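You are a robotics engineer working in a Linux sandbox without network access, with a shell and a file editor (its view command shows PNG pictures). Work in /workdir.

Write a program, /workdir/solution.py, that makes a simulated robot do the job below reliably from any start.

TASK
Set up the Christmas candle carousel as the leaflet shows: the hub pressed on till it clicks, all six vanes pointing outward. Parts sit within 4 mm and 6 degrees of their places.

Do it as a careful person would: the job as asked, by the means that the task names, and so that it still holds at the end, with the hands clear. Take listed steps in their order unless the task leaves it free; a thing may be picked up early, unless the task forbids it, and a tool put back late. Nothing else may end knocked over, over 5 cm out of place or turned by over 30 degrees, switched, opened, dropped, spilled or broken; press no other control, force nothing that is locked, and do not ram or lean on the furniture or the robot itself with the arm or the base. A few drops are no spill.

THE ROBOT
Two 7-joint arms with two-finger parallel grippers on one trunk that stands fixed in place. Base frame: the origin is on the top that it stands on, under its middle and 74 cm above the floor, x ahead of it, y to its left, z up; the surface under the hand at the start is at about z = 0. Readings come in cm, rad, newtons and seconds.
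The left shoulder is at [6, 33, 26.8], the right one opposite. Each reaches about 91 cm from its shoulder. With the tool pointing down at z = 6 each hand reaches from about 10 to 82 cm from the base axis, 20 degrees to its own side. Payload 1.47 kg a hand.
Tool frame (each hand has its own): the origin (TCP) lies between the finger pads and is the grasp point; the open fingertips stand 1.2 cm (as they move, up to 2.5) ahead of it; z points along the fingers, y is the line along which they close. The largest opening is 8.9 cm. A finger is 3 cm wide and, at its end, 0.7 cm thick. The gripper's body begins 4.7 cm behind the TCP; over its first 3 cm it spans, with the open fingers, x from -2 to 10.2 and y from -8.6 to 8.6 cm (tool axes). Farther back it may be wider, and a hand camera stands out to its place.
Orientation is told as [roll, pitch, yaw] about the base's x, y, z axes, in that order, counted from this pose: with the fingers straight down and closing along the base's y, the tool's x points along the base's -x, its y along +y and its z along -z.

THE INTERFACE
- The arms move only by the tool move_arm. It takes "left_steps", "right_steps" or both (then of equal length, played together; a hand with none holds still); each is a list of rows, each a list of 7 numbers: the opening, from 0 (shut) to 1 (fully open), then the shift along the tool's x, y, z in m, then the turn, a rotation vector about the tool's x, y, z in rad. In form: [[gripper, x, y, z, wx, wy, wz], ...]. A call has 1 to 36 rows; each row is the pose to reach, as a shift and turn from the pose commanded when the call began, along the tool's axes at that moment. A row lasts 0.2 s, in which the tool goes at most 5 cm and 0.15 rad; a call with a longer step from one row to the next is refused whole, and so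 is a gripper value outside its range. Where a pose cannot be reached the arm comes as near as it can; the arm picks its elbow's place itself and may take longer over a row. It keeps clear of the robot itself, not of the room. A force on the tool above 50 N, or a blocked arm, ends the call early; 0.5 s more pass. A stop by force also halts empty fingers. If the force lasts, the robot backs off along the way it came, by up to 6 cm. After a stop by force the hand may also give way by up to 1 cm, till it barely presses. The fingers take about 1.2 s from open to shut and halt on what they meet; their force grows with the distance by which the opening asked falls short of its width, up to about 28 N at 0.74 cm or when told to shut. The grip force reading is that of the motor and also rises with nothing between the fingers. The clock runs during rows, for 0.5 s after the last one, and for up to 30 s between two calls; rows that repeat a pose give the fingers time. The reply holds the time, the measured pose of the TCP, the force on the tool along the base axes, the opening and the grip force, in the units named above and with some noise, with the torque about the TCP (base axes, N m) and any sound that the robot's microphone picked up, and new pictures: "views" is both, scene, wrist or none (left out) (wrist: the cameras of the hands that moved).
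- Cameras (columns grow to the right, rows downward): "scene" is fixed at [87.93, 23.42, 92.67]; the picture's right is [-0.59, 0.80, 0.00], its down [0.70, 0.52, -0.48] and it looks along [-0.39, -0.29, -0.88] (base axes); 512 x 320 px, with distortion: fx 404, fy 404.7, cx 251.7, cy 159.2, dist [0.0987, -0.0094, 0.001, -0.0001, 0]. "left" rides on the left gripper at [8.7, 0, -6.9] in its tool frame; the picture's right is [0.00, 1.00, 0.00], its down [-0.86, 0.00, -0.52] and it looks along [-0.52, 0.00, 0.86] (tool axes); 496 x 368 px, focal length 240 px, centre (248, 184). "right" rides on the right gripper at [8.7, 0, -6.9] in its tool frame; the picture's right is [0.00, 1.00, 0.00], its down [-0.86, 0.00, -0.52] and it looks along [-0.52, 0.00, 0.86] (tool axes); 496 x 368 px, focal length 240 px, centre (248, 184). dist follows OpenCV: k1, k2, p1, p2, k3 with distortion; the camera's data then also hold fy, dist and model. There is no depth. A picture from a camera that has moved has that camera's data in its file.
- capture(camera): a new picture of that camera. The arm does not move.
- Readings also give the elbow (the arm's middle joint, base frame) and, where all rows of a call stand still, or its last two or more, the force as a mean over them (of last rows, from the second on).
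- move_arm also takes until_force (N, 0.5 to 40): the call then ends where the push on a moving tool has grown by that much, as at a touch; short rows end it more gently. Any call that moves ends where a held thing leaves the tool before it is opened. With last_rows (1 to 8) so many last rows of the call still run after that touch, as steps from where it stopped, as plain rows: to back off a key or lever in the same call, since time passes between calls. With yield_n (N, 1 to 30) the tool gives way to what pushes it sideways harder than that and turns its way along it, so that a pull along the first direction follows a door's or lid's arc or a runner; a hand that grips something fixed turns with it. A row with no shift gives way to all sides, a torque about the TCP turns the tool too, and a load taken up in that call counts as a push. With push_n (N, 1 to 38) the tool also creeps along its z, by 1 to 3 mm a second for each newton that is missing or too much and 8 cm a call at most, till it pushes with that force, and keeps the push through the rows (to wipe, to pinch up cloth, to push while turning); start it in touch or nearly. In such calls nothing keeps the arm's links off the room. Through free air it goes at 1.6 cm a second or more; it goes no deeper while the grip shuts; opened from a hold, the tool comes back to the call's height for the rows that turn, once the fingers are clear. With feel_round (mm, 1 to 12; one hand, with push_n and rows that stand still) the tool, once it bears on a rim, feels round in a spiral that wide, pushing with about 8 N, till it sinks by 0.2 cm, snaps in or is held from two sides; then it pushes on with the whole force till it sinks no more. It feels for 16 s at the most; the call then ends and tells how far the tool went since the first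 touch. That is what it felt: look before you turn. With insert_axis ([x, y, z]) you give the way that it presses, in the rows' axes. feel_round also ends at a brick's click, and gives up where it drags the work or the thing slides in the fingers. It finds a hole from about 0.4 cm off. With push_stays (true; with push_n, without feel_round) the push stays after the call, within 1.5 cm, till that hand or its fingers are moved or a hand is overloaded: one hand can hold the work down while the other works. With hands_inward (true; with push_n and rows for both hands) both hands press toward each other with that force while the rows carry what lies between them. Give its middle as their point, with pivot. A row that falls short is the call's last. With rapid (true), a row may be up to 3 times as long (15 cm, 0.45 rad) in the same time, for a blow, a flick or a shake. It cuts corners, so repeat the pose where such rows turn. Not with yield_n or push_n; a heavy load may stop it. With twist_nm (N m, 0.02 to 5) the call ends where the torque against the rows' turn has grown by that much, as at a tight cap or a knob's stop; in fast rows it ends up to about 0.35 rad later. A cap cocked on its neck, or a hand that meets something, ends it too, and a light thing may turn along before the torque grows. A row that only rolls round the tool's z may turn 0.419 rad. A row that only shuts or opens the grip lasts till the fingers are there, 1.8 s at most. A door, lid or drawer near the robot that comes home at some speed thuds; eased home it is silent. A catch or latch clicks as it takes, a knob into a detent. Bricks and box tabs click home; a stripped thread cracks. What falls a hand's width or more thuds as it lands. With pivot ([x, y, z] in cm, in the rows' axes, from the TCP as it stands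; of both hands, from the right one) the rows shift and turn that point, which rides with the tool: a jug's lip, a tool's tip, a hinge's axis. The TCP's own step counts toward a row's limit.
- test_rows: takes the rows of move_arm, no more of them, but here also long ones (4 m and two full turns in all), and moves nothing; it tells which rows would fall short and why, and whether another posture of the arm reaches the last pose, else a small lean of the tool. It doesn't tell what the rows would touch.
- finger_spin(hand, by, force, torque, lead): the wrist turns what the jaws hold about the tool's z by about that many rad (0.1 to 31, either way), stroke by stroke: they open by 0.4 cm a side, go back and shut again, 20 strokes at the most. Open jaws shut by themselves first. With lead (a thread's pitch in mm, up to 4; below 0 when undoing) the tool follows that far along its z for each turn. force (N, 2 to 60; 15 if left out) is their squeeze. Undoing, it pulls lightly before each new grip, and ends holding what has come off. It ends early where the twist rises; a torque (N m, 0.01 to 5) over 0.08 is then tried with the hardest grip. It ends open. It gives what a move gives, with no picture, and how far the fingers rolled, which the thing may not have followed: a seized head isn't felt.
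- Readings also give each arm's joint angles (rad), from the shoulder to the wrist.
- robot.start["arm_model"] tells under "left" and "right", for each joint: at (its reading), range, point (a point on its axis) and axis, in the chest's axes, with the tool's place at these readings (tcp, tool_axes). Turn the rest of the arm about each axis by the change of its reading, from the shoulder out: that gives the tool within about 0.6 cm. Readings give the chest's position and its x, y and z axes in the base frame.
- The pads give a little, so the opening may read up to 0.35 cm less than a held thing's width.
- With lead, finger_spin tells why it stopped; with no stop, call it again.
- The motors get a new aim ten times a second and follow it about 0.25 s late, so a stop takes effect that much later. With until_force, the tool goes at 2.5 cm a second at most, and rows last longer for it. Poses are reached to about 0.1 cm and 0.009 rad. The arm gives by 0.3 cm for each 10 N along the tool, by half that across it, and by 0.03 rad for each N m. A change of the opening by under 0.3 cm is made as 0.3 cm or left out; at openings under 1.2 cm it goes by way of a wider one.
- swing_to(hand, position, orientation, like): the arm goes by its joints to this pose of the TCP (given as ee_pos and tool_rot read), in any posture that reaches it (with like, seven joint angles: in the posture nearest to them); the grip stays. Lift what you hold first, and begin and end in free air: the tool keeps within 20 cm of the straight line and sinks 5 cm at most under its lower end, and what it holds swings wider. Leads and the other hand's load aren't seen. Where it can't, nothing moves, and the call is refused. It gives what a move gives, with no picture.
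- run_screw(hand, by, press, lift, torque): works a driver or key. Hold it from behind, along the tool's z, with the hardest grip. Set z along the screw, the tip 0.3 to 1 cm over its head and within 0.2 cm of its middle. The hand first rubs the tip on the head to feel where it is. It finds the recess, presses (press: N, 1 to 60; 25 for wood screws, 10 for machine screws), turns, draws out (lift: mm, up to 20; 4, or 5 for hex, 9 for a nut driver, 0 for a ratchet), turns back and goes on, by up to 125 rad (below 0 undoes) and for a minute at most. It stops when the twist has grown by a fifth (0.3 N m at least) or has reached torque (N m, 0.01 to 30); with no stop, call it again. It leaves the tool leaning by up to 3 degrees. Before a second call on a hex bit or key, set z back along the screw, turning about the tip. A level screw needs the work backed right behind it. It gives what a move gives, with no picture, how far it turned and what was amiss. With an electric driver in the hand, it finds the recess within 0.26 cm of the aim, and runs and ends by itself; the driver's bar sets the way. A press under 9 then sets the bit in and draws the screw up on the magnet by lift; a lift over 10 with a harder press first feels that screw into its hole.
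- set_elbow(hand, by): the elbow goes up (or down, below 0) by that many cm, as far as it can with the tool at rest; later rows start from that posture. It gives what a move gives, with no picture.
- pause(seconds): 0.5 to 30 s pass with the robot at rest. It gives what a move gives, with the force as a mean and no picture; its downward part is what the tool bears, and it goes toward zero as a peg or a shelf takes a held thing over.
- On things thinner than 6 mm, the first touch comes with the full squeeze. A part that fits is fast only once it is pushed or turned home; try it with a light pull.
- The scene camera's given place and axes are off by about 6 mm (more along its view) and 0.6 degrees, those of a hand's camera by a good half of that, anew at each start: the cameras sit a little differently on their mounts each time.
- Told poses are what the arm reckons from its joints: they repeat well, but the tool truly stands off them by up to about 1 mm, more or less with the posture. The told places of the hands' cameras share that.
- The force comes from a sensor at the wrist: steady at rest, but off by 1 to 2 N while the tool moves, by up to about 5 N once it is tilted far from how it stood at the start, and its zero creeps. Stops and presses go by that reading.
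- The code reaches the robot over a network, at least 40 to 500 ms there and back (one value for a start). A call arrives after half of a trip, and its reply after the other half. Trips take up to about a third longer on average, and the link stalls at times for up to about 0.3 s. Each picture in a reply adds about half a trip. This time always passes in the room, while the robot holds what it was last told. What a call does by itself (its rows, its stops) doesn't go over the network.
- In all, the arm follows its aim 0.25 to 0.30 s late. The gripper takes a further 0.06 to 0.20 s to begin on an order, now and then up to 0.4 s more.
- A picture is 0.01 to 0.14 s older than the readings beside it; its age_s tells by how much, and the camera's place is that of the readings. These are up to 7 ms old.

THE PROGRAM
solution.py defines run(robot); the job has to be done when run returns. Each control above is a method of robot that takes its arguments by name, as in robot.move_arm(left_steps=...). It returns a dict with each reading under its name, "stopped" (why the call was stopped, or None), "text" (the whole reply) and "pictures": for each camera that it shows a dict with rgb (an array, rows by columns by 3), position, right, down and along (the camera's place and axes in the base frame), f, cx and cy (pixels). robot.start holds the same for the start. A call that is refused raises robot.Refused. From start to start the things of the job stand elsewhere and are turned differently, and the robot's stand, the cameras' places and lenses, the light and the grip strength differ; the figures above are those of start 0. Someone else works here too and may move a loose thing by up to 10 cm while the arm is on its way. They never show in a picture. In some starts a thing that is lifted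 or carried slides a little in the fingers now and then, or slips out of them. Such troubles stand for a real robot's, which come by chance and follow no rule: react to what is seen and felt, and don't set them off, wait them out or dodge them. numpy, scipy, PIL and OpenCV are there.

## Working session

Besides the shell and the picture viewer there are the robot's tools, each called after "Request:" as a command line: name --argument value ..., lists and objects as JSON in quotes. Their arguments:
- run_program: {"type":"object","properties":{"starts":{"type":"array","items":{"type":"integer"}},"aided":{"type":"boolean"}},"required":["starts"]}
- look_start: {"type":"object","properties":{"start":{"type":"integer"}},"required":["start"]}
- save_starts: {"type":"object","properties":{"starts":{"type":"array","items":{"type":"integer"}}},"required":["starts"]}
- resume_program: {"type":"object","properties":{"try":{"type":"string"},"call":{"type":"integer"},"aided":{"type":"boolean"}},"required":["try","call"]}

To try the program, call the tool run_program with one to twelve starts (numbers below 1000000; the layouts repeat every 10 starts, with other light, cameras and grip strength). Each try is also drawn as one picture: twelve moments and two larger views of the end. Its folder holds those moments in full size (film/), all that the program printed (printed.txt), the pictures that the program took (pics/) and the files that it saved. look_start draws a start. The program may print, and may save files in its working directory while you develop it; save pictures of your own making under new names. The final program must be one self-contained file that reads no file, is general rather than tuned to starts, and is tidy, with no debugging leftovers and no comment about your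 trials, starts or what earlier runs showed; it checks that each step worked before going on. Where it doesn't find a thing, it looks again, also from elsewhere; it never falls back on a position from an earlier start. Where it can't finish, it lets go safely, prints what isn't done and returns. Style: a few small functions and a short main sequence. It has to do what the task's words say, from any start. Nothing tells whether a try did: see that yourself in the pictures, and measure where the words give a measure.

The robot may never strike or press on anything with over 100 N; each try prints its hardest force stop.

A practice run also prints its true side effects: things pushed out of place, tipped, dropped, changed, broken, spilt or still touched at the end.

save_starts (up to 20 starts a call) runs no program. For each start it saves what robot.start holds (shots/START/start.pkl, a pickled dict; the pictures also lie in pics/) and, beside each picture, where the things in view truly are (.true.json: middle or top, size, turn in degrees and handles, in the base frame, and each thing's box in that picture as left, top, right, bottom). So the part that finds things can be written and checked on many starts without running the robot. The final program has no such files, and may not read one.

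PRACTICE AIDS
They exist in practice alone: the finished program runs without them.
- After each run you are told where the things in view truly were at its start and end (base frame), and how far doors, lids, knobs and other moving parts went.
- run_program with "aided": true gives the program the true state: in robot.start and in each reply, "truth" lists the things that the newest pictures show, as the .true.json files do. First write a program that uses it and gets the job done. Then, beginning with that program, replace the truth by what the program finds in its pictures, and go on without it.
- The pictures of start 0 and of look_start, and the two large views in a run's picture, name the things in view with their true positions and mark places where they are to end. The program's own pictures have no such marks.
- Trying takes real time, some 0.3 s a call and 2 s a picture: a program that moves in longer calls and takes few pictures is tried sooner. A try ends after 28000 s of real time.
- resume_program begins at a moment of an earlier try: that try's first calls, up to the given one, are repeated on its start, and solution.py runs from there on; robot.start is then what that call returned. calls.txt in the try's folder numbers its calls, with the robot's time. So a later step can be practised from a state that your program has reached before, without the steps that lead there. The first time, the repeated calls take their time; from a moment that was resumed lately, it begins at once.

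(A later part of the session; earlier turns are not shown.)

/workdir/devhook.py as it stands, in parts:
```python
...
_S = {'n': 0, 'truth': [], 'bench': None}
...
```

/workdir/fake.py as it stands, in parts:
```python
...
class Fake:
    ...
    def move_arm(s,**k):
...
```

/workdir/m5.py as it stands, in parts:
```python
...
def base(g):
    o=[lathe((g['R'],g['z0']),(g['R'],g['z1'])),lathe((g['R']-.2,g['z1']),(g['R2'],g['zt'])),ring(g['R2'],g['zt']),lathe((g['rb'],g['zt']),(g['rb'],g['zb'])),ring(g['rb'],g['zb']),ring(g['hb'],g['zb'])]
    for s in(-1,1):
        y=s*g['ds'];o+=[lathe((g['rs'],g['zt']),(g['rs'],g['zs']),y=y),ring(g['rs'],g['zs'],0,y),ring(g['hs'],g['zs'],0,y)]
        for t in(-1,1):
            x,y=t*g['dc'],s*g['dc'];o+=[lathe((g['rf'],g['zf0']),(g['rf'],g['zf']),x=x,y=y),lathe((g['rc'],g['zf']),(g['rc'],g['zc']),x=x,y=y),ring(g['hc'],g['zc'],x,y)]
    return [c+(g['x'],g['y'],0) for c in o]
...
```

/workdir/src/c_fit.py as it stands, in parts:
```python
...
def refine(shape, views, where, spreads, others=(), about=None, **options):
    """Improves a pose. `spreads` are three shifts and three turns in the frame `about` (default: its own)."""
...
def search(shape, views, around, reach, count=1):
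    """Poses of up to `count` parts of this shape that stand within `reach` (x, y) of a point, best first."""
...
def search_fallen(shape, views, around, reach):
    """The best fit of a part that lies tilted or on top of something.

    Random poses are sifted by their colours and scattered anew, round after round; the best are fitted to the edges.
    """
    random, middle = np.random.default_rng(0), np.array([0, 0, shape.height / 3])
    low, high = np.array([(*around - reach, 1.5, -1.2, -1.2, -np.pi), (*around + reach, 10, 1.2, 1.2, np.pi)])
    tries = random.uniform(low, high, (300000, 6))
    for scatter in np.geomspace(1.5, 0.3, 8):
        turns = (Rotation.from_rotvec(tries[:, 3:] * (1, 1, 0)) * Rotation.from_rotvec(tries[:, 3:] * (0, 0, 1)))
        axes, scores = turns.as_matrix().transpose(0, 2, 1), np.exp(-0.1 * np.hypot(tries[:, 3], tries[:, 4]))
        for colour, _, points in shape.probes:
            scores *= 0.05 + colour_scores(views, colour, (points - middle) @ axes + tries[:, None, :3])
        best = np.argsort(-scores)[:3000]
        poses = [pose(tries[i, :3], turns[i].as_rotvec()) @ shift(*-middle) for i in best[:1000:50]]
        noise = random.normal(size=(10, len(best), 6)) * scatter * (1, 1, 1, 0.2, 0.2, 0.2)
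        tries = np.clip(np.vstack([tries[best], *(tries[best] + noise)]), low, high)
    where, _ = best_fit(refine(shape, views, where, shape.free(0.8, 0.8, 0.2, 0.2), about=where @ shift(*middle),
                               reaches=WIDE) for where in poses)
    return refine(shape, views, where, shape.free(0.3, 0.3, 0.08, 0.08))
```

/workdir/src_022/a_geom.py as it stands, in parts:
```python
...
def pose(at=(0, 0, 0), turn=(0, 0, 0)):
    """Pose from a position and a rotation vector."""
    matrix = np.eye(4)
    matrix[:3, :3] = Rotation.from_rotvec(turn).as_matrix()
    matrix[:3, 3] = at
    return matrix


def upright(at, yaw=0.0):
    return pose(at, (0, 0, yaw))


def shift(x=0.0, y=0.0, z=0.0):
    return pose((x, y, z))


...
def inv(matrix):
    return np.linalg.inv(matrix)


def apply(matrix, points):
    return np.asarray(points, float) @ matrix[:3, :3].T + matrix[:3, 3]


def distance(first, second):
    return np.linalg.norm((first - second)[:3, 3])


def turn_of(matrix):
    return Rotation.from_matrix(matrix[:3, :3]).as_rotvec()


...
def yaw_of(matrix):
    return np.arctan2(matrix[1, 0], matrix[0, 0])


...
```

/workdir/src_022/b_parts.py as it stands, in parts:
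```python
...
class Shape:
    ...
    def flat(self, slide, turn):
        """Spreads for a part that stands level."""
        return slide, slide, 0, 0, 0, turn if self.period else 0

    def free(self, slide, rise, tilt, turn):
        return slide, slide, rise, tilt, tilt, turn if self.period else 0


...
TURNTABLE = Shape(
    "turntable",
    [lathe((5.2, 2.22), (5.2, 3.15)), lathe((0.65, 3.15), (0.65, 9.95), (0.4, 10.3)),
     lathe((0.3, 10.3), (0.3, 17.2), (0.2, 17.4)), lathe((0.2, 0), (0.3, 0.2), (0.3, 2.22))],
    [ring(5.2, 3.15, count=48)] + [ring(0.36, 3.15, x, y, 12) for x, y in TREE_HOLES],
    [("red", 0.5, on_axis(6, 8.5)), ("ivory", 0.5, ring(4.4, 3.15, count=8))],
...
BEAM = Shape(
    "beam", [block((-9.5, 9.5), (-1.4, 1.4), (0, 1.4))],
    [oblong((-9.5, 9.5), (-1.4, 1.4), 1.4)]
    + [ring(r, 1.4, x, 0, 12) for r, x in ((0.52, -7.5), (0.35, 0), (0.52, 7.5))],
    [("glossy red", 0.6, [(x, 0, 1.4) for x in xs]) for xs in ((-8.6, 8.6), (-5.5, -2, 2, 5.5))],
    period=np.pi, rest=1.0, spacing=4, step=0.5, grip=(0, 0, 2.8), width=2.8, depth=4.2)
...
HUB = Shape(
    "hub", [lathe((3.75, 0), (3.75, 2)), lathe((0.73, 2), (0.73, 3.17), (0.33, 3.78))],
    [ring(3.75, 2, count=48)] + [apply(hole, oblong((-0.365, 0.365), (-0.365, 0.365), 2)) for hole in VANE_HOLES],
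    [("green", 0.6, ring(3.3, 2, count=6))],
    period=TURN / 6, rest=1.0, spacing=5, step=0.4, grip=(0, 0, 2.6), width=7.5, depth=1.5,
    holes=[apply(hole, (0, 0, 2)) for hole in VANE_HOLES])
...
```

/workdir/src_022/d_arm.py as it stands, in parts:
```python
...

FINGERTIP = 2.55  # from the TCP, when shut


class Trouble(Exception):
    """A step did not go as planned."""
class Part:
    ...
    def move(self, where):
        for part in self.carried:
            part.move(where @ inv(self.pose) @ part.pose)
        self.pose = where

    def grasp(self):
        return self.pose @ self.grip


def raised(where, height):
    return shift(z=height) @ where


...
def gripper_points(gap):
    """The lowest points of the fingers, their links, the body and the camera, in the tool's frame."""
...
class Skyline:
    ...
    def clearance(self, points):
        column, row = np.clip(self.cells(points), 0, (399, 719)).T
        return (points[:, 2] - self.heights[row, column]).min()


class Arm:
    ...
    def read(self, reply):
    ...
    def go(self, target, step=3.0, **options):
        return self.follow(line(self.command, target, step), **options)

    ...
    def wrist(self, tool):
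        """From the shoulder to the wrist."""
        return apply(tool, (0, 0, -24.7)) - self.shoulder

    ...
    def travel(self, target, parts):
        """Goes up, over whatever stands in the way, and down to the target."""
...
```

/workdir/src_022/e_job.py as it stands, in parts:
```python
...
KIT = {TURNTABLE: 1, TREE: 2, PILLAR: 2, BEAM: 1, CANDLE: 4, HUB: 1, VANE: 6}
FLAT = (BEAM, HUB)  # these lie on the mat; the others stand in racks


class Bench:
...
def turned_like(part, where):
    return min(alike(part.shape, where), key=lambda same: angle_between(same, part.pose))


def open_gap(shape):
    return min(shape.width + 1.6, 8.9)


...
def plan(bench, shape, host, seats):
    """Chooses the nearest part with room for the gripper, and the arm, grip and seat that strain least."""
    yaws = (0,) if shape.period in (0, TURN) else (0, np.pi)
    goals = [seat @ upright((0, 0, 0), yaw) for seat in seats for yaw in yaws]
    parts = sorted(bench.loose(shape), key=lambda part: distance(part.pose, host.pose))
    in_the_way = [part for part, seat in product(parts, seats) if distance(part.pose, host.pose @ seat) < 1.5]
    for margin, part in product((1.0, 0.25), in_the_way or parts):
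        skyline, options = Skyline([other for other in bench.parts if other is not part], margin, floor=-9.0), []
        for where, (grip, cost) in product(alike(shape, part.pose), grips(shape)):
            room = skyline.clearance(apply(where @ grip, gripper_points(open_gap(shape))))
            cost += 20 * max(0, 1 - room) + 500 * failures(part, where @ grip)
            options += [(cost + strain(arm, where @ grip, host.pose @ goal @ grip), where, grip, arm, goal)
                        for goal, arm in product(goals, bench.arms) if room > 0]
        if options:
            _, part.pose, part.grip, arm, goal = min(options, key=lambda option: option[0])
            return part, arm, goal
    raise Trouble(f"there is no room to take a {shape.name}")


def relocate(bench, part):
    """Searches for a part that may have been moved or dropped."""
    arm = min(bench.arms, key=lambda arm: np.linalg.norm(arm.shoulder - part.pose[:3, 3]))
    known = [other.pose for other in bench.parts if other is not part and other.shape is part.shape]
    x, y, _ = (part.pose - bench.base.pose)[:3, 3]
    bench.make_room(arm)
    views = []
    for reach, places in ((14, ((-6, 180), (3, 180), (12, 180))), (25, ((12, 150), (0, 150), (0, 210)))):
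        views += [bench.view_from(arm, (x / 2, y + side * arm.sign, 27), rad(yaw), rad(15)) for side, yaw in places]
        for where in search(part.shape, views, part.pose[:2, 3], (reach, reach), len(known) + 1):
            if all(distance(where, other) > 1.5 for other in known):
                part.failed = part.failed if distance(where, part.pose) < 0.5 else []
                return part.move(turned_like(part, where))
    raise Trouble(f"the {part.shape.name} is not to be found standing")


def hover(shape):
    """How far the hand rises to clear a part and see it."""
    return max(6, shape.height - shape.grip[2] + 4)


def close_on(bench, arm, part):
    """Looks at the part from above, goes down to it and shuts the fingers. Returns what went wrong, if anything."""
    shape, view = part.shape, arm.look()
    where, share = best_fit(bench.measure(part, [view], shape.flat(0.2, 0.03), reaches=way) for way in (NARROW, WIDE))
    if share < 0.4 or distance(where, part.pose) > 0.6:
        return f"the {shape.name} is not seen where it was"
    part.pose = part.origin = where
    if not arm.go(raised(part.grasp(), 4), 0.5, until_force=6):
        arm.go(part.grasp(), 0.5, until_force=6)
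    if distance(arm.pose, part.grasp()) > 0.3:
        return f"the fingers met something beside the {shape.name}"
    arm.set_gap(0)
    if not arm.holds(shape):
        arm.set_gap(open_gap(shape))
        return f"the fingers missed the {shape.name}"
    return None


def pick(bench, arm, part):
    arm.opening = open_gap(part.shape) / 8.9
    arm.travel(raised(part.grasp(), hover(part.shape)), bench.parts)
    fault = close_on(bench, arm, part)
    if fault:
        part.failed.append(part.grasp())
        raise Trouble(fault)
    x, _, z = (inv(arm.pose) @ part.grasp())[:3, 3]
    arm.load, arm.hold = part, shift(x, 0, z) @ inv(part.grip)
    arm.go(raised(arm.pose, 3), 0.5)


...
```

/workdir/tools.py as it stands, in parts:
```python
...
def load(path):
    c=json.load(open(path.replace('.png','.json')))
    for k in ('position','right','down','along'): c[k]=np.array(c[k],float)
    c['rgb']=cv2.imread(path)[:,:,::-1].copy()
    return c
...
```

View /workdir/v/fall.png

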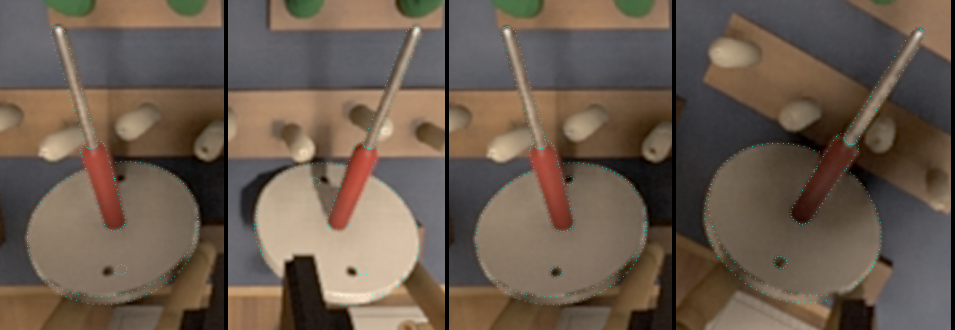

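```bash
cd /workdir && python3 - <<'EOF'
def sub(path, old, new):
    s=open(path).read()
    assert s.count(old)==1,(path,old)
    open(path,'w').write(s.replace(old,new))
sub('src/c_fit.py','''    return refine(shape, views, where, shape.free(0.3, 0.3, 0.08, 0.08))
''','''    where, share = refine(shape, views, where, shape.free(0.3, 0.3, 0.08, 0.08))
    if shape.holes:  # round to the fingers, which can then close along a level line
        where = where @ upright((0, 0, 0), np.arctan2(where[2, 1], where[2, 0]))
    return where, share
''')
sub('src/d_arm.py','''    def grasp(self):
        return self.pose @ self.grip
''','''    def grasp(self, back=0.0):
        """The tool's pose for taking it, drawn `back` along the part's axis."""
        return self.pose @ shift(z=back) @ self.grip
''')
sub('src/d_arm.py','''FINGERTIP = 2.55  # from the TCP, when shut
''','''FINGERTIP = 2.55  # from the TCP, when shut
WRIST = (0, 0, -24.7)  # in the tool's frame
''')
sub('src/d_arm.py','apply(tool, (0, 0, -24.7))','apply(tool, WRIST)')
sub('src/e_job.py','margin, floor=-9.0), []','margin, floor=0.0), []')
sub('src/e_job.py','''            room = skyline.clearance(apply(where @ grip, gripper_points(open_gap(shape))))
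''','''            room = min(skyline.clearance(apply(where @ grip, gripper_points(open_gap(shape)))),
                       apply(where @ grip, WRIST)[0] - bench.base.pose[0, 3] + LEAFLET)
''')
sub('src/e_job.py','''FLAT = (BEAM, HUB)  # these lie on the mat; the others stand in racks
''','''FLAT = (BEAM, HUB)  # these lie on the mat; the others stand in racks
LEAFLET = 27  # a wrist that is farther than this behind the middle of the base would meet the leaflet
''')
sub('src/e_job.py','''def relocate(bench, part):
''','''def sighting(bench, part, views, reach):
    """The pose in which these views show the part, within reach of where it was, or None."""
    shape, around = part.shape, part.pose[:2, 3]
    known = [other.pose for other in bench.parts if other is not part and other.shape is shape]
    found = [where for where in search(shape, views, around, (reach, reach), len(known) + 1)
             if all(distance(where, other) > 1.5 for other in known)]
    if KIT.get(shape) == 1:
        level = refine(shape, views, found[0], shape.flat(0.1, 0.02))[1] if found else 0
        fallen, share = search_fallen(shape, views, around, reach)
        if share > max(0.5, level + 0.08):
            return fallen
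    return found[0] if found else None


def relocate(bench, part):
''')
sub('src/e_job.py','''    known = [other.pose for other in bench.parts if other is not part and other.shape is part.shape]
''','')
sub('src/e_job.py','''        for where in search(part.shape, views, part.pose[:2, 3], (reach, reach), len(known) + 1):
            if all(distance(where, other) > 1.5 for other in known):
                part.failed = part.failed if distance(where, part.pose) < 0.5 else []
                return part.move(turned_like(part, where))
    raise Trouble(f"the {part.shape.name} is not to be found standing")
''','''        where = sighting(bench, part, views, reach)
        if where is not None:
            part.failed = part.failed if distance(where, part.pose) < 0.5 else []
            return part.move(turned_like(part, where))
    raise Trouble(f"the {part.shape.name} is out of sight or lies on its side")
''')
sub('src/e_job.py','''    part.pose = part.origin = where
    if not arm.go(raised(part.grasp(), 4), 0.5, until_force=6):
''','''    if shape.holes:  # round to the fingers, which need not turn with the holes
        part.grip = upright((0, 0, 0), -yaw_of(inv(part.pose) @ where)) @ part.grip
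    part.pose = part.origin = where
    if not arm.go(part.grasp(4), 0.5, until_force=6):
''')
sub('src/e_job.py','arm.travel(raised(part.grasp(), hover(part.shape)), bench.parts)','arm.travel(part.grasp(hover(part.shape)), bench.parts)')
EOF
cat > inject3.py <<'EOF'


# ---- test only: one part is let go partway through its carry
_follow3 = Arm.follow
def _drop_follow(self, poses, **options):
    if 'rng' not in _S:
        _S['rng'] = np.random.default_rng(int(abs(np.sum(self.robot.start['left_joint angles'])) * 1000))
        _S['victim'] = (TURNTABLE, TURNTABLE, BEAM, HUB)[_S['rng'].integers(4)]
    if self.load and self.load.shape is _S['victim'] and len(poses) > 12 and not options:
        _S['victim'] = None
        k = int(_S['rng'].uniform(0.1, 0.65) * len(poses))
        steps = [inv(self.command) @ w for w in poses[:k + 2] + [poses[k + 1]] * 4]
        wide = open_gap(self.load.shape) / 8.9
        rows = [[float(v) for v in (0 if i < k else wide, *s[:3, 3] / 100, *turn_of(s))] for i, s in enumerate(steps)]
        self.read(self.robot.move_arm(**{self.side + '_steps': rows}))
        self.command = self.pose
        raise Trouble(f'TEST DROP of the {self.load.shape.name} at {self.load.pose[:3, 3].round(0)}')
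    return _follow3(self, poses, **options)
Arm.follow = _drop_follow
EOF
timeout 500 python3 fake.py 2>&1 | tail -20 | cut -c1-120 | head -13; ./build.sh devhook.py inject3.py; awk 'length>120 {print FILENAME": "FNR": "length}' src/*.py
```

```text
198 520.9999999999999
turntable left [44.3 21.7 19.3] yaw 180 str 43 tw 0.3 -> [ 51.8 -13.5  18.1] yaw 180 str 67 tw 0.8 top 30 j 0.8
tree right [58.8  4.   8.2] yaw 90 str 60 tw -2.1 -> [ 55.9 -13.5   9.3] yaw 180 str 62 tw -0.3 top 24 j 2.6
tree left [58.8 12.   8.2] yaw -90 str 54 tw 1.8 -> [ 47.7 -13.5   9.3] yaw 0 str 57 tw -2.2 top 25 j 2.3
pillar right [41.8  4.5 16.7] yaw 120 str 54 tw -1.9 -> [ 51.8 -21.   15.5] yaw 90 str 49 tw -1.8 top 34 j 2.3
pillar right [41.8 11.  16.7] yaw -120 str 59 tw 0.2 -> [51.8 -6.  15.5] yaw -90 str 55 tw 1.0 top 22 j 0.6
beam left [65.8 15.5  6.8] yaw 90 str 62 tw -1.3 -> [ 51.8 -13.5  19.1] yaw 90 str 67 tw -0.8 top 26 j 1.3
candle right [50.3  3.4 10.2] yaw -90 str 61 tw 0.8 -> [ 58.7 -20.    9.2] yaw 180 str 60 tw -0.2 top 25 j 0.7
candle right [51.8  7.3 10.2] yaw 150 str 63 tw -1.2 -> [58.7 -7.   9.2] yaw 180 str 64 tw -0.4 top 21 j 1.7
candle left [50.  11.8 10.2] yaw 30 str 47 tw -2.1 -> [44.9 -7.   9.2] yaw 0 str 53 tw -2.3 top 20 j 2.3
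candle left [51.2 16.3 10.2] yaw 30 str 46 tw -2.2 -> [ 44.9 -20.    9.2] yaw 0 str 63 tw -2.1 top 25 j 2.2
hub left [57.8 22.5  6.6] yaw 150 str 53 tw -0.3 -> [ 51.8 -13.5  21.7] yaw 90 str 68 tw -0.8 top 26 j 0.8
The hub has clicked.
1245 solution.py
```

```bash
cd /workdir && ls && cat build.sh && wc -l src/*.py && cat inject3.py && cat devhook.py
```

```text
__pycache__
build.sh
dev.py
devhook.py
dv.py
explib.py
extra.py
fake.py
inject.py
inject2.py
inject3.py
m1.py
m2.py
m3.py
m4.py
m5.py
mkresume.py
pics
resume.py
runs
scan.py
shots
slips.py
solution.py
solution_019.py
src
src_011
src_013
src_014
src_015
src_017
src_018
src_022
start0
t_along.py
t_cand.py
t_col.py
t_end.py
t_fall.py
t_find.py
t_gap.py
t_hold.py
t_hold2.py
t_hover.py
t_joint.py
t_joint2.py
t_leaf.py
t_leaf2.py
t_mem.py
t_mid.py
t_rel.py
t_rot.py
t_rot2.py
t_shares.py
t_stat.py
t_survey.py
t_sv.py
t_sv2.py
t_sv3.py
t_vane.py
t_vane2.py
t_vane3.py
tools.py
v
yaws.py
#!/bin/bash
cd /workdir; cat src/*.py > solution.py; for f in "$@"; do cat $f >> solution.py; done; python3 -m py_compile solution.py && wc -l solution.py
   89 src/a_geom.py
  131 src/b_parts.py
  271 src/c_fit.py
  223 src/d_arm.py
  444 src/e_job.py
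 1158 total


# ---- test only: one part is let go partway through its carry
_follow3 = Arm.follow
def _drop_follow(self, poses, **options):
    if 'rng' not in _S:
        _S['rng'] = np.random.default_rng(int(abs(np.sum(self.robot.start['left_joint angles'])) * 1000))
        _S['victim'] = (TURNTABLE, TURNTABLE, BEAM, HUB)[_S['rng'].integers(4)]
    if self.load and self.load.shape is _S['victim'] and len(poses) > 12 and not options:
        _S['victim'] = None
        k = int(_S['rng'].uniform(0.1, 0.65) * len(poses))
        steps = [inv(self.command) @ w for w in poses[:k + 2] + [poses[k + 1]] * 4]
        wide = open_gap(self.load.shape) / 8.9
        rows = [[float(v) for v in (0 if i < k else wide, *s[:3, 3] / 100, *turn_of(s))] for i, s in enumerate(steps)]
        self.read(self.robot.move_arm(**{self.side + '_steps': rows}))
        self.command = self.pose
        raise Trouble(f'TEST DROP of the {self.load.shape.name} at {self.load.pose[:3, 3].round(0)}')
    return _follow3(self, poses, **options)
Arm.follow = _drop_follow


# ---- development logging
import time as _time, pickle as _pickle
np.set_printoptions(precision=2, suppress=True, linewidth=200)
import builtins as _b
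def print(*a):
    with open('dev.txt', 'a') as f: _b.print(*a, file=f)
    if str(a[0]).startswith(('Trying', 'Not fin', 'The ', 'cpu')): _b.print(f"#{_S['n']}", *a)
_S = {'n': 0, 'truth': [], 'bench': None}
def _p(w): return f"{w[:3,3]} yaw{np.degrees(yaw_of(w)):.1f} tilt{np.degrees(w[:2,2]).round(1)}"
def _true(shape, w):
    c = apply(w, (5.13 if shape is VANE else 0, 0, shape.height / 2))
    T = [t for t in _S['truth'] if shape.name in t['name']]
    if not T: return ''
    t = min(T, key=lambda t: np.linalg.norm(c - t['centre']))
    return f" TRUE-est {t['centre'] - c} yaw{t['yaw']} tilt{t['tilt']}"
def _dump():
    b = _S['bench']
    if b and b.base:
        st = dict(parts=[(p.shape.name, p.pose.tolist(), p.seated, [b.parts.index(c) for c in p.carried]) for p in b.parts], grips=[None if p.grip is None else p.grip.tolist() for p in b.parts], origins=[p.origin.tolist() for p in b.parts],
                  arms=[(a.mount.tolist(), a.opening, b.parts.index(a.load) if a.load in b.parts else None, None if a.hold is None else a.hold.tolist(), a.pose.tolist(), a.gap) for a in b.arms])
        _pickle.dump(st, open(f"st{_S['n']:03d}.pkl", 'wb'))
class _Rob:
    def __init__(s, r): s._r = r; s.start = r.start; s.Refused = r.Refused
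    def __getattr__(s, name):
        def call(**kw):
            if name == 'capture': _dump()
            r = getattr(s._r, name)(**kw); _S['n'] += 1
            if r.get('truth'): _S['truth'] = r['truth']['things'] if isinstance(r['truth'], dict) else r['truth']
            side = 'left' if 'left_steps' in kw else 'right' if 'right_steps' in kw else None
            extra = [l for l in r['text'].split('\n') if not l.startswith(('left_', 'right_', 'time', 'chest', 'taken', 'left j', 'right j', 'pictures', 'truth'))]
            opts = {k: v for k, v in kw.items() if not k.endswith('steps') and k != 'insert_axis'}
            with open('log.pkl','ab') as f: _pickle.dump((_S['n'],name,kw,{k:v for k,v in r.items() if k not in('pictures',)}),f)
            if name in ('set_elbow', 'swing_to'): print(f"   #{_S['n']} t{r['time']:.0f} {name} {r[kw['hand']+'_ee_pos']} el{r[kw['hand']+'_elbow']} J{r[kw['hand']+'_joint angles']}", ' | '.join(extra)[:200])
            if side and (opts or extra or _S.get('all')):
                print(f"   #{_S['n']} t{r['time']:.0f} {side[0]} {opts} {r[side+'_ee_pos']} F{r[side+'_contact_force']} g{r[side+'_finger_gap']} el{r[side+'_elbow']} j7 {r[side+'_joint angles'][6]}",
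                      ' | '.join(extra).replace('the force on the tool changed by as much as was asked; the commanded pose now lies on the row\'s line, as far along as the tool got', 'touch')[:420])
            return r
        return call
_measure = Bench.measure
def _m(self, part, views, spreads, **o):
    w, sh = _measure(self, part, views, spreads, **o)
    d = inv(part.pose) @ w
    print(f"  #{_S['n']} fit {part.shape.name} {_p(w)} moved{d[:3,3]} {np.degrees(turn_of(d)).round(1)} share {sh:.2f}" + _true(part.shape, w))
    return w, sh
Bench.measure = _m
def _wrap(name, before=None, after=None):
    f = globals()[name]
    def g(*a, **k):
        if before: before(*a, **k)
        r = f(*a, **k)
        if after: after(r, *a, **k)
        return r
    globals()[name] = g
_wrap('calibrate', after=lambda r, b, a: print('calib', a.side, (a.mount * [1, 1, 1, 57.3, 57.3, 57.3]), _p(b.base.pose)))
_wrap('survey', after=lambda r, b, v: print('survey', [(p.shape.name[:3], *p.pose[:2, 3].round(2).tolist()) for p in b.parts]))
_wrap('pick', before=lambda b, a, p: (_dump(), print(f"PICK #{_S['n']} {p.shape.name} {a.side} {_p(p.pose)}")))
_wrap('check_hold', after=lambda r, b, a, v: print(f"  hold #{_S['n']} {(a.hold @ a.load.grip)[:3,3]} {np.degrees(turn_of(a.hold @ a.load.grip)).round(1)}" + _true(a.load.shape, a.load.pose)))
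_wrap('relocate', after=lambda r, b, p: print(f"  relocated #{_S['n']} {p.shape.name} {_p(p.pose)}" + _true(p.shape, p.pose)))
_wrap('release', before=lambda a: print(f"  release #{_S['n']} at {_p(a.load.pose)}"))
_wrap('in_place', after=lambda r, b, a, p, g: print(f"  inplace {r} {p.shape.name} off{(inv(g) @ p.pose)[:3,3]} {np.degrees(turn_of(inv(g) @ p.pose)).round(1)}"))
_init = Bench.__init__
def _i(self, robot): _init(self, robot); _S['bench'] = self
Bench.__init__ = _i
_run = run
def run(robot):
    _run(_Rob(robot)); print('cpu', _time.process_time())
```

```bash
cd /workdir && cat src/a_geom.py src/b_*.py
```

```text
"""Assembles the candle carousel in the leaflet's order.

Lengths are in cm. A pose is a 4 x 4 matrix. Parts are found by colour, measured by fitting
their outlines to the hand cameras' pictures, and seated by touch.
"""
from itertools import product

import cv2
import numpy as np
from scipy.spatial import ConvexHull
from scipy.spatial.transform import Rotation

rad = np.radians
TURN = 2 * np.pi


# ---------------------------------------------------------------- poses

def pose(at=(0, 0, 0), turn=(0, 0, 0)):
    """Pose from a position and a rotation vector."""
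    matrix = np.eye(4)
    matrix[:3, :3] = Rotation.from_rotvec(turn).as_matrix()
    matrix[:3, 3] = at
    return matrix


def upright(at, yaw=0.0):
    return pose(at, (0, 0, yaw))


def shift(x=0.0, y=0.0, z=0.0):
    return pose((x, y, z))


def tool_pose(at, yaw, pitch=0.0, roll=0.0):
    """Pose of a tool, from the angles that the robot reports."""
    return pose(at, Rotation.from_euler("xyz", [roll, pitch, yaw]).as_rotvec()) @ np.diag([-1.0, 1, -1, 1])


def inv(matrix):
    return np.linalg.inv(matrix)


def apply(matrix, points):
    return np.asarray(points, float) @ matrix[:3, :3].T + matrix[:3, 3]


def distance(first, second):
    return np.linalg.norm((first - second)[:3, 3])


def turn_of(matrix):
    return Rotation.from_matrix(matrix[:3, :3]).as_rotvec()


def angle_between(first, second):
    return np.linalg.norm(turn_of(inv(first) @ second))


def yaw_of(matrix):
    return np.arctan2(matrix[1, 0], matrix[0, 0])


def lean_of(matrix):
    return np.arccos(np.clip(matrix[2, 2], -1, 1))


def wrap(angle, period=TURN):
    return (angle + period / 2) % period - period / 2


def ring(radius, z, x=0.0, y=0.0, count=32):
    angle = np.arange(count) * TURN / count
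    return np.column_stack([x + radius * np.cos(angle), y + radius * np.sin(angle), np.full(count, float(z))])


def lathe(*profile, x=0.0, y=0.0):
    """Corners of a round convex solid, from (radius, height) pairs."""
    return np.vstack([ring(radius, z, x, y, 48 if radius > 3 else 20) for radius, z in profile])


def oblong(xs, ys, z):
    return np.array([(xs[0], ys[0], z), (xs[1], ys[0], z), (xs[1], ys[1], z), (xs[0], ys[1], z)], float)


def block(xs, ys, zs):
    return np.vstack([oblong(xs, ys, z) for z in zs])


# ---------------------------------------------------------------- the parts

# Ranges, each with the lower and upper bounds of log(red / green) and log(green / blue).
COLOURS = {"wood": [((0.18, 0.40), (0.50, 0.80))], "mat": [((-0.20, -0.30), (0.12, 0.08))],
           "red": [((0.52, -0.20), (2.50, 0.90))], "green": [((-2.00, 0.20), (-0.05, 2.00))],
           "ivory": [((0.08, 0.14), (0.32, 0.38))],
           "glossy red": [((0.25, -0.20), (0.90, 0.28)), ((0.90, -0.20), (2.50, 0.55))]}


class Solid:
    """A convex body that shows an outline and hides what lies behind it."""

    def __init__(self, corners):
        self.corners = corners
        self.planes = np.unique(ConvexHull(corners).equations.round(5), axis=0)

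    def hides(self, eye, points, margin=-0.04):
        height = self.planes[:, :3] @ eye + self.planes[:, 3] - margin
        slope = (points - eye) @ self.planes[:, :3].T
        crossing = -height / np.where(np.abs(slope) < 1e-9, 1e-9, slope)
        enter = np.where(slope < 0, crossing, 0).max(axis=1)
        leave = np.where(slope >= 0, crossing, 1).min(axis=1)
        return enter < np.minimum(leave, 1)


class Shape:
    """A kind of part, with its origin at its foot.

    marks: rims and holes on its faces. probes: (colour, least share, points) by which it is searched for.
    period: the turn after which it looks the same, 0 if it is round. rest: height of its foot in the kit.
    grip, width, lean: where the TCP goes, the width there, and the tool's pitch.
    depth: how far it goes into or over its seat.
    """

    def __init__(self, name, solids, marks, probes, period, rest, spacing, step=0.3,
                 grip=None, width=0.0, lean=0.0, depth=0.0, holes=()):
        self.name, self.solids, self.marks = name, [Solid(corners) for corners in solids], marks
        self.probes, self.period, self.rest, self.spacing, self.step = probes, period, rest, spacing, step
        self.grip, self.width, self.lean, self.depth, self.holes = grip, width, lean, depth, holes
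        self.points = surface_points(self.solids)
        self.height = self.points[:, 2].max()

    def flat(self, slide, turn):
        """Spreads for a part that stands level."""
        return slide, slide, 0, 0, 0, turn if self.period else 0

    def free(self, slide, rise, tilt, turn):
        return slide, slide, rise, tilt, tilt, turn if self.period else 0


def surface_points(solids):
    """Corners, with points between them on the solids that have few."""
    clouds = [solid.corners for solid in solids]
    between = [(part * cloud[:, None] + (1 - part) * cloud).reshape(-1, 3)
               for cloud in clouds if len(cloud) <= 16 for part in (0.1, 0.2, 0.3, 0.4, 0.5)]
    return np.unique(np.vstack(clouds + between).round(1), axis=0)


def on_axis(*heights):
    return [(0, 0, z) for z in heights]


ON_MAT = ("mat", 0.2, ring(5, 0, count=12))
SOCKETS = [(0, -7.5), (0, 7.5)]
CUPS = [(x, y) for x in (6.5, -6.5) for y in (-6.5, 6.5)]
BASE = Shape(
    "base",
    [lathe((11.53, 0.2), (11.53, 1.7), (11.25, 2.1)), lathe((1.38, 2.1), (1.38, 4.3))]
    + [lathe((1.38, 2.1), (1.38, 3.47), x=x, y=y) for x, y in SOCKETS]
    + [lathe((r, low), (r, high), x=x, y=y) for x, y in CUPS for r, low, high in ((1.59, 2.1, 2.3), (0.95, 2.3, 3.66))],
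    [ring(1.38, 4.3), ring(0.38, 4.3, count=12)] + [ring(r, 3.47, x, y, 16) for x, y in SOCKETS for r in (1.38, 0.53)],
    [("red", 0.3, [(dx, y, 3.4) for _, y in SOCKETS for dx in (-1, 1)]),
     ("wood", 0.6, ring(10, 2.1, count=6)), ("mat", 0.4, ring(13, 0, count=12))],
    period=np.pi, rest=1.0, spacing=10, step=0.6)

TREE_HOLES = [(3.56, 0), (-3.56, 0)]
TURNTABLE = Shape(
    "turntable",
    [lathe((5.2, 2.22), (5.2, 3.15)), lathe((0.65, 3.15), (0.65, 9.95), (0.4, 10.3)),
     lathe((0.3, 10.3), (0.3, 17.2), (0.2, 17.4)), lathe((0.2, 0), (0.3, 0.2), (0.3, 2.22))],
    [ring(5.2, 3.15, count=48)] + [ring(0.36, 3.15, x, y, 12) for x, y in TREE_HOLES],
    [("red", 0.5, on_axis(6, 8.5)), ("ivory", 0.5, ring(4.4, 3.15, count=8))],
    period=np.pi, rest=1.3, spacing=6, grip=(0, 0, 15.0), width=0.6, depth=2.2,
    holes=[(x, y, 3.15) for x, y in TREE_HOLES])

TREE = Shape(
    "tree",
    [lathe((1.19, 0.82), (1.19, 2.0)), lathe((1.22, 2.0), (0.77, 3.05)), lathe((1.03, 3.05), (0.52, 4.2)),
     lathe((0.77, 4.2), (0.05, 5.82)), lathe((0.25, 0), (0.32, 0.15), (0.32, 0.82))], [],
    [("green", 0.7, on_axis(1.5, 2.5, 3.5, 4.5)), ON_MAT],
    period=0, rest=1.4, spacing=2.4, grip=(-0.5, 0, 3.85), width=2.4, lean=rad(-22), depth=0.82)

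PILLAR = Shape(
    "pillar",
    [lathe((0.4, 0), (0.5, 0.2), (0.5, 1.3)), lathe((0.89, 1.3), (0.89, 2.3)), lathe((0.87, 3.2), (0.87, 11)),
     lathe((0.89, 12.2), (0.89, 13.1)), lathe((0.5, 13.1), (0.5, 14.25), (0.35, 14.5))], [ring(0.89, 13.1, count=16)],
    [("wood", 0.75, on_axis(3, 6, 9, 11, 13)), ON_MAT],
    period=0, rest=1.4, spacing=3, grip=(0, 0, 12.3), width=1.8, depth=1.3)

BEAM = Shape(
    "beam", [block((-9.5, 9.5), (-1.4, 1.4), (0, 1.4))],
    [oblong((-9.5, 9.5), (-1.4, 1.4), 1.4)]
    + [ring(r, 1.4, x, 0, 12) for r, x in ((0.52, -7.5), (0.35, 0), (0.52, 7.5))],
    [("glossy red", 0.6, [(x, 0, 1.4) for x in xs]) for xs in ((-8.6, 8.6), (-5.5, -2, 2, 5.5))],
    period=np.pi, rest=1.0, spacing=4, step=0.5, grip=(0, 0, 2.8), width=2.8, depth=4.2)

CANDLE = Shape(
    "candle", [lathe((0.6, 0), (0.69, 0.15), (0.69, 6.48), (0.2, 7.22))], [],
    [("ivory", 0.6, on_axis(3, 4.2, 5.4, 6.5)), ON_MAT],
    period=0, rest=1.0, spacing=2, grip=(-0.4, 0, 6.2), width=1.4, lean=rad(-12), depth=1.65)

VANE_HOLES = [upright((0, 0, 0), k * TURN / 6) @ shift(2.6) for k in range(6)]
HUB = Shape(
    "hub", [lathe((3.75, 0), (3.75, 2)), lathe((0.73, 2), (0.73, 3.17), (0.33, 3.78))],
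    [ring(3.75, 2, count=48)] + [apply(hole, oblong((-0.365, 0.365), (-0.365, 0.365), 2)) for hole in VANE_HOLES],
    [("green", 0.6, ring(3.3, 2, count=6))],
    period=TURN / 6, rest=1.0, spacing=5, step=0.4, grip=(0, 0, 2.6), width=7.5, depth=1.5,
    holes=[apply(hole, (0, 0, 2)) for hole in VANE_HOLES])

BLADE = pose((0, 0, 1.87), (-0.42, 0, 0))
BLADE_EDGE = [(4.82, 0.87), (9.12, 3.3), (10.35, 2.14), (10.85, 0.2)]
VANE = Shape(
    "vane",
    [block((-0.34, 0.34), (-0.34, 0.34), (0, 1.32)), block((-0.57, 5.12), (-0.58, 0.58), (1.32, 2.48)),
     apply(BLADE, [(x, side * y, z) for x, y in BLADE_EDGE for side in (-1, 1) for z in (-0.12, 0.15)])],
    [oblong((-0.57, 5.12), (-0.58, 0.58), 2.48), apply(BLADE, ring(1.03, 0.15, 8.58, 0, 20))],
    [("red", 0.5, apply(BLADE, [(8.58, 0, 0.15)])),
     ("wood", 0.8, np.vstack([apply(BLADE, ring(1.7, 0.15, 8.5, 0, 6)), [(x, 0, 2.48) for x in (0, 2, 4, 5.5)]]))],
    period=TURN, rest=2.3, spacing=5, step=0.4, grip=(1.5, 0, 4.1), width=1.2, depth=1.32)
```

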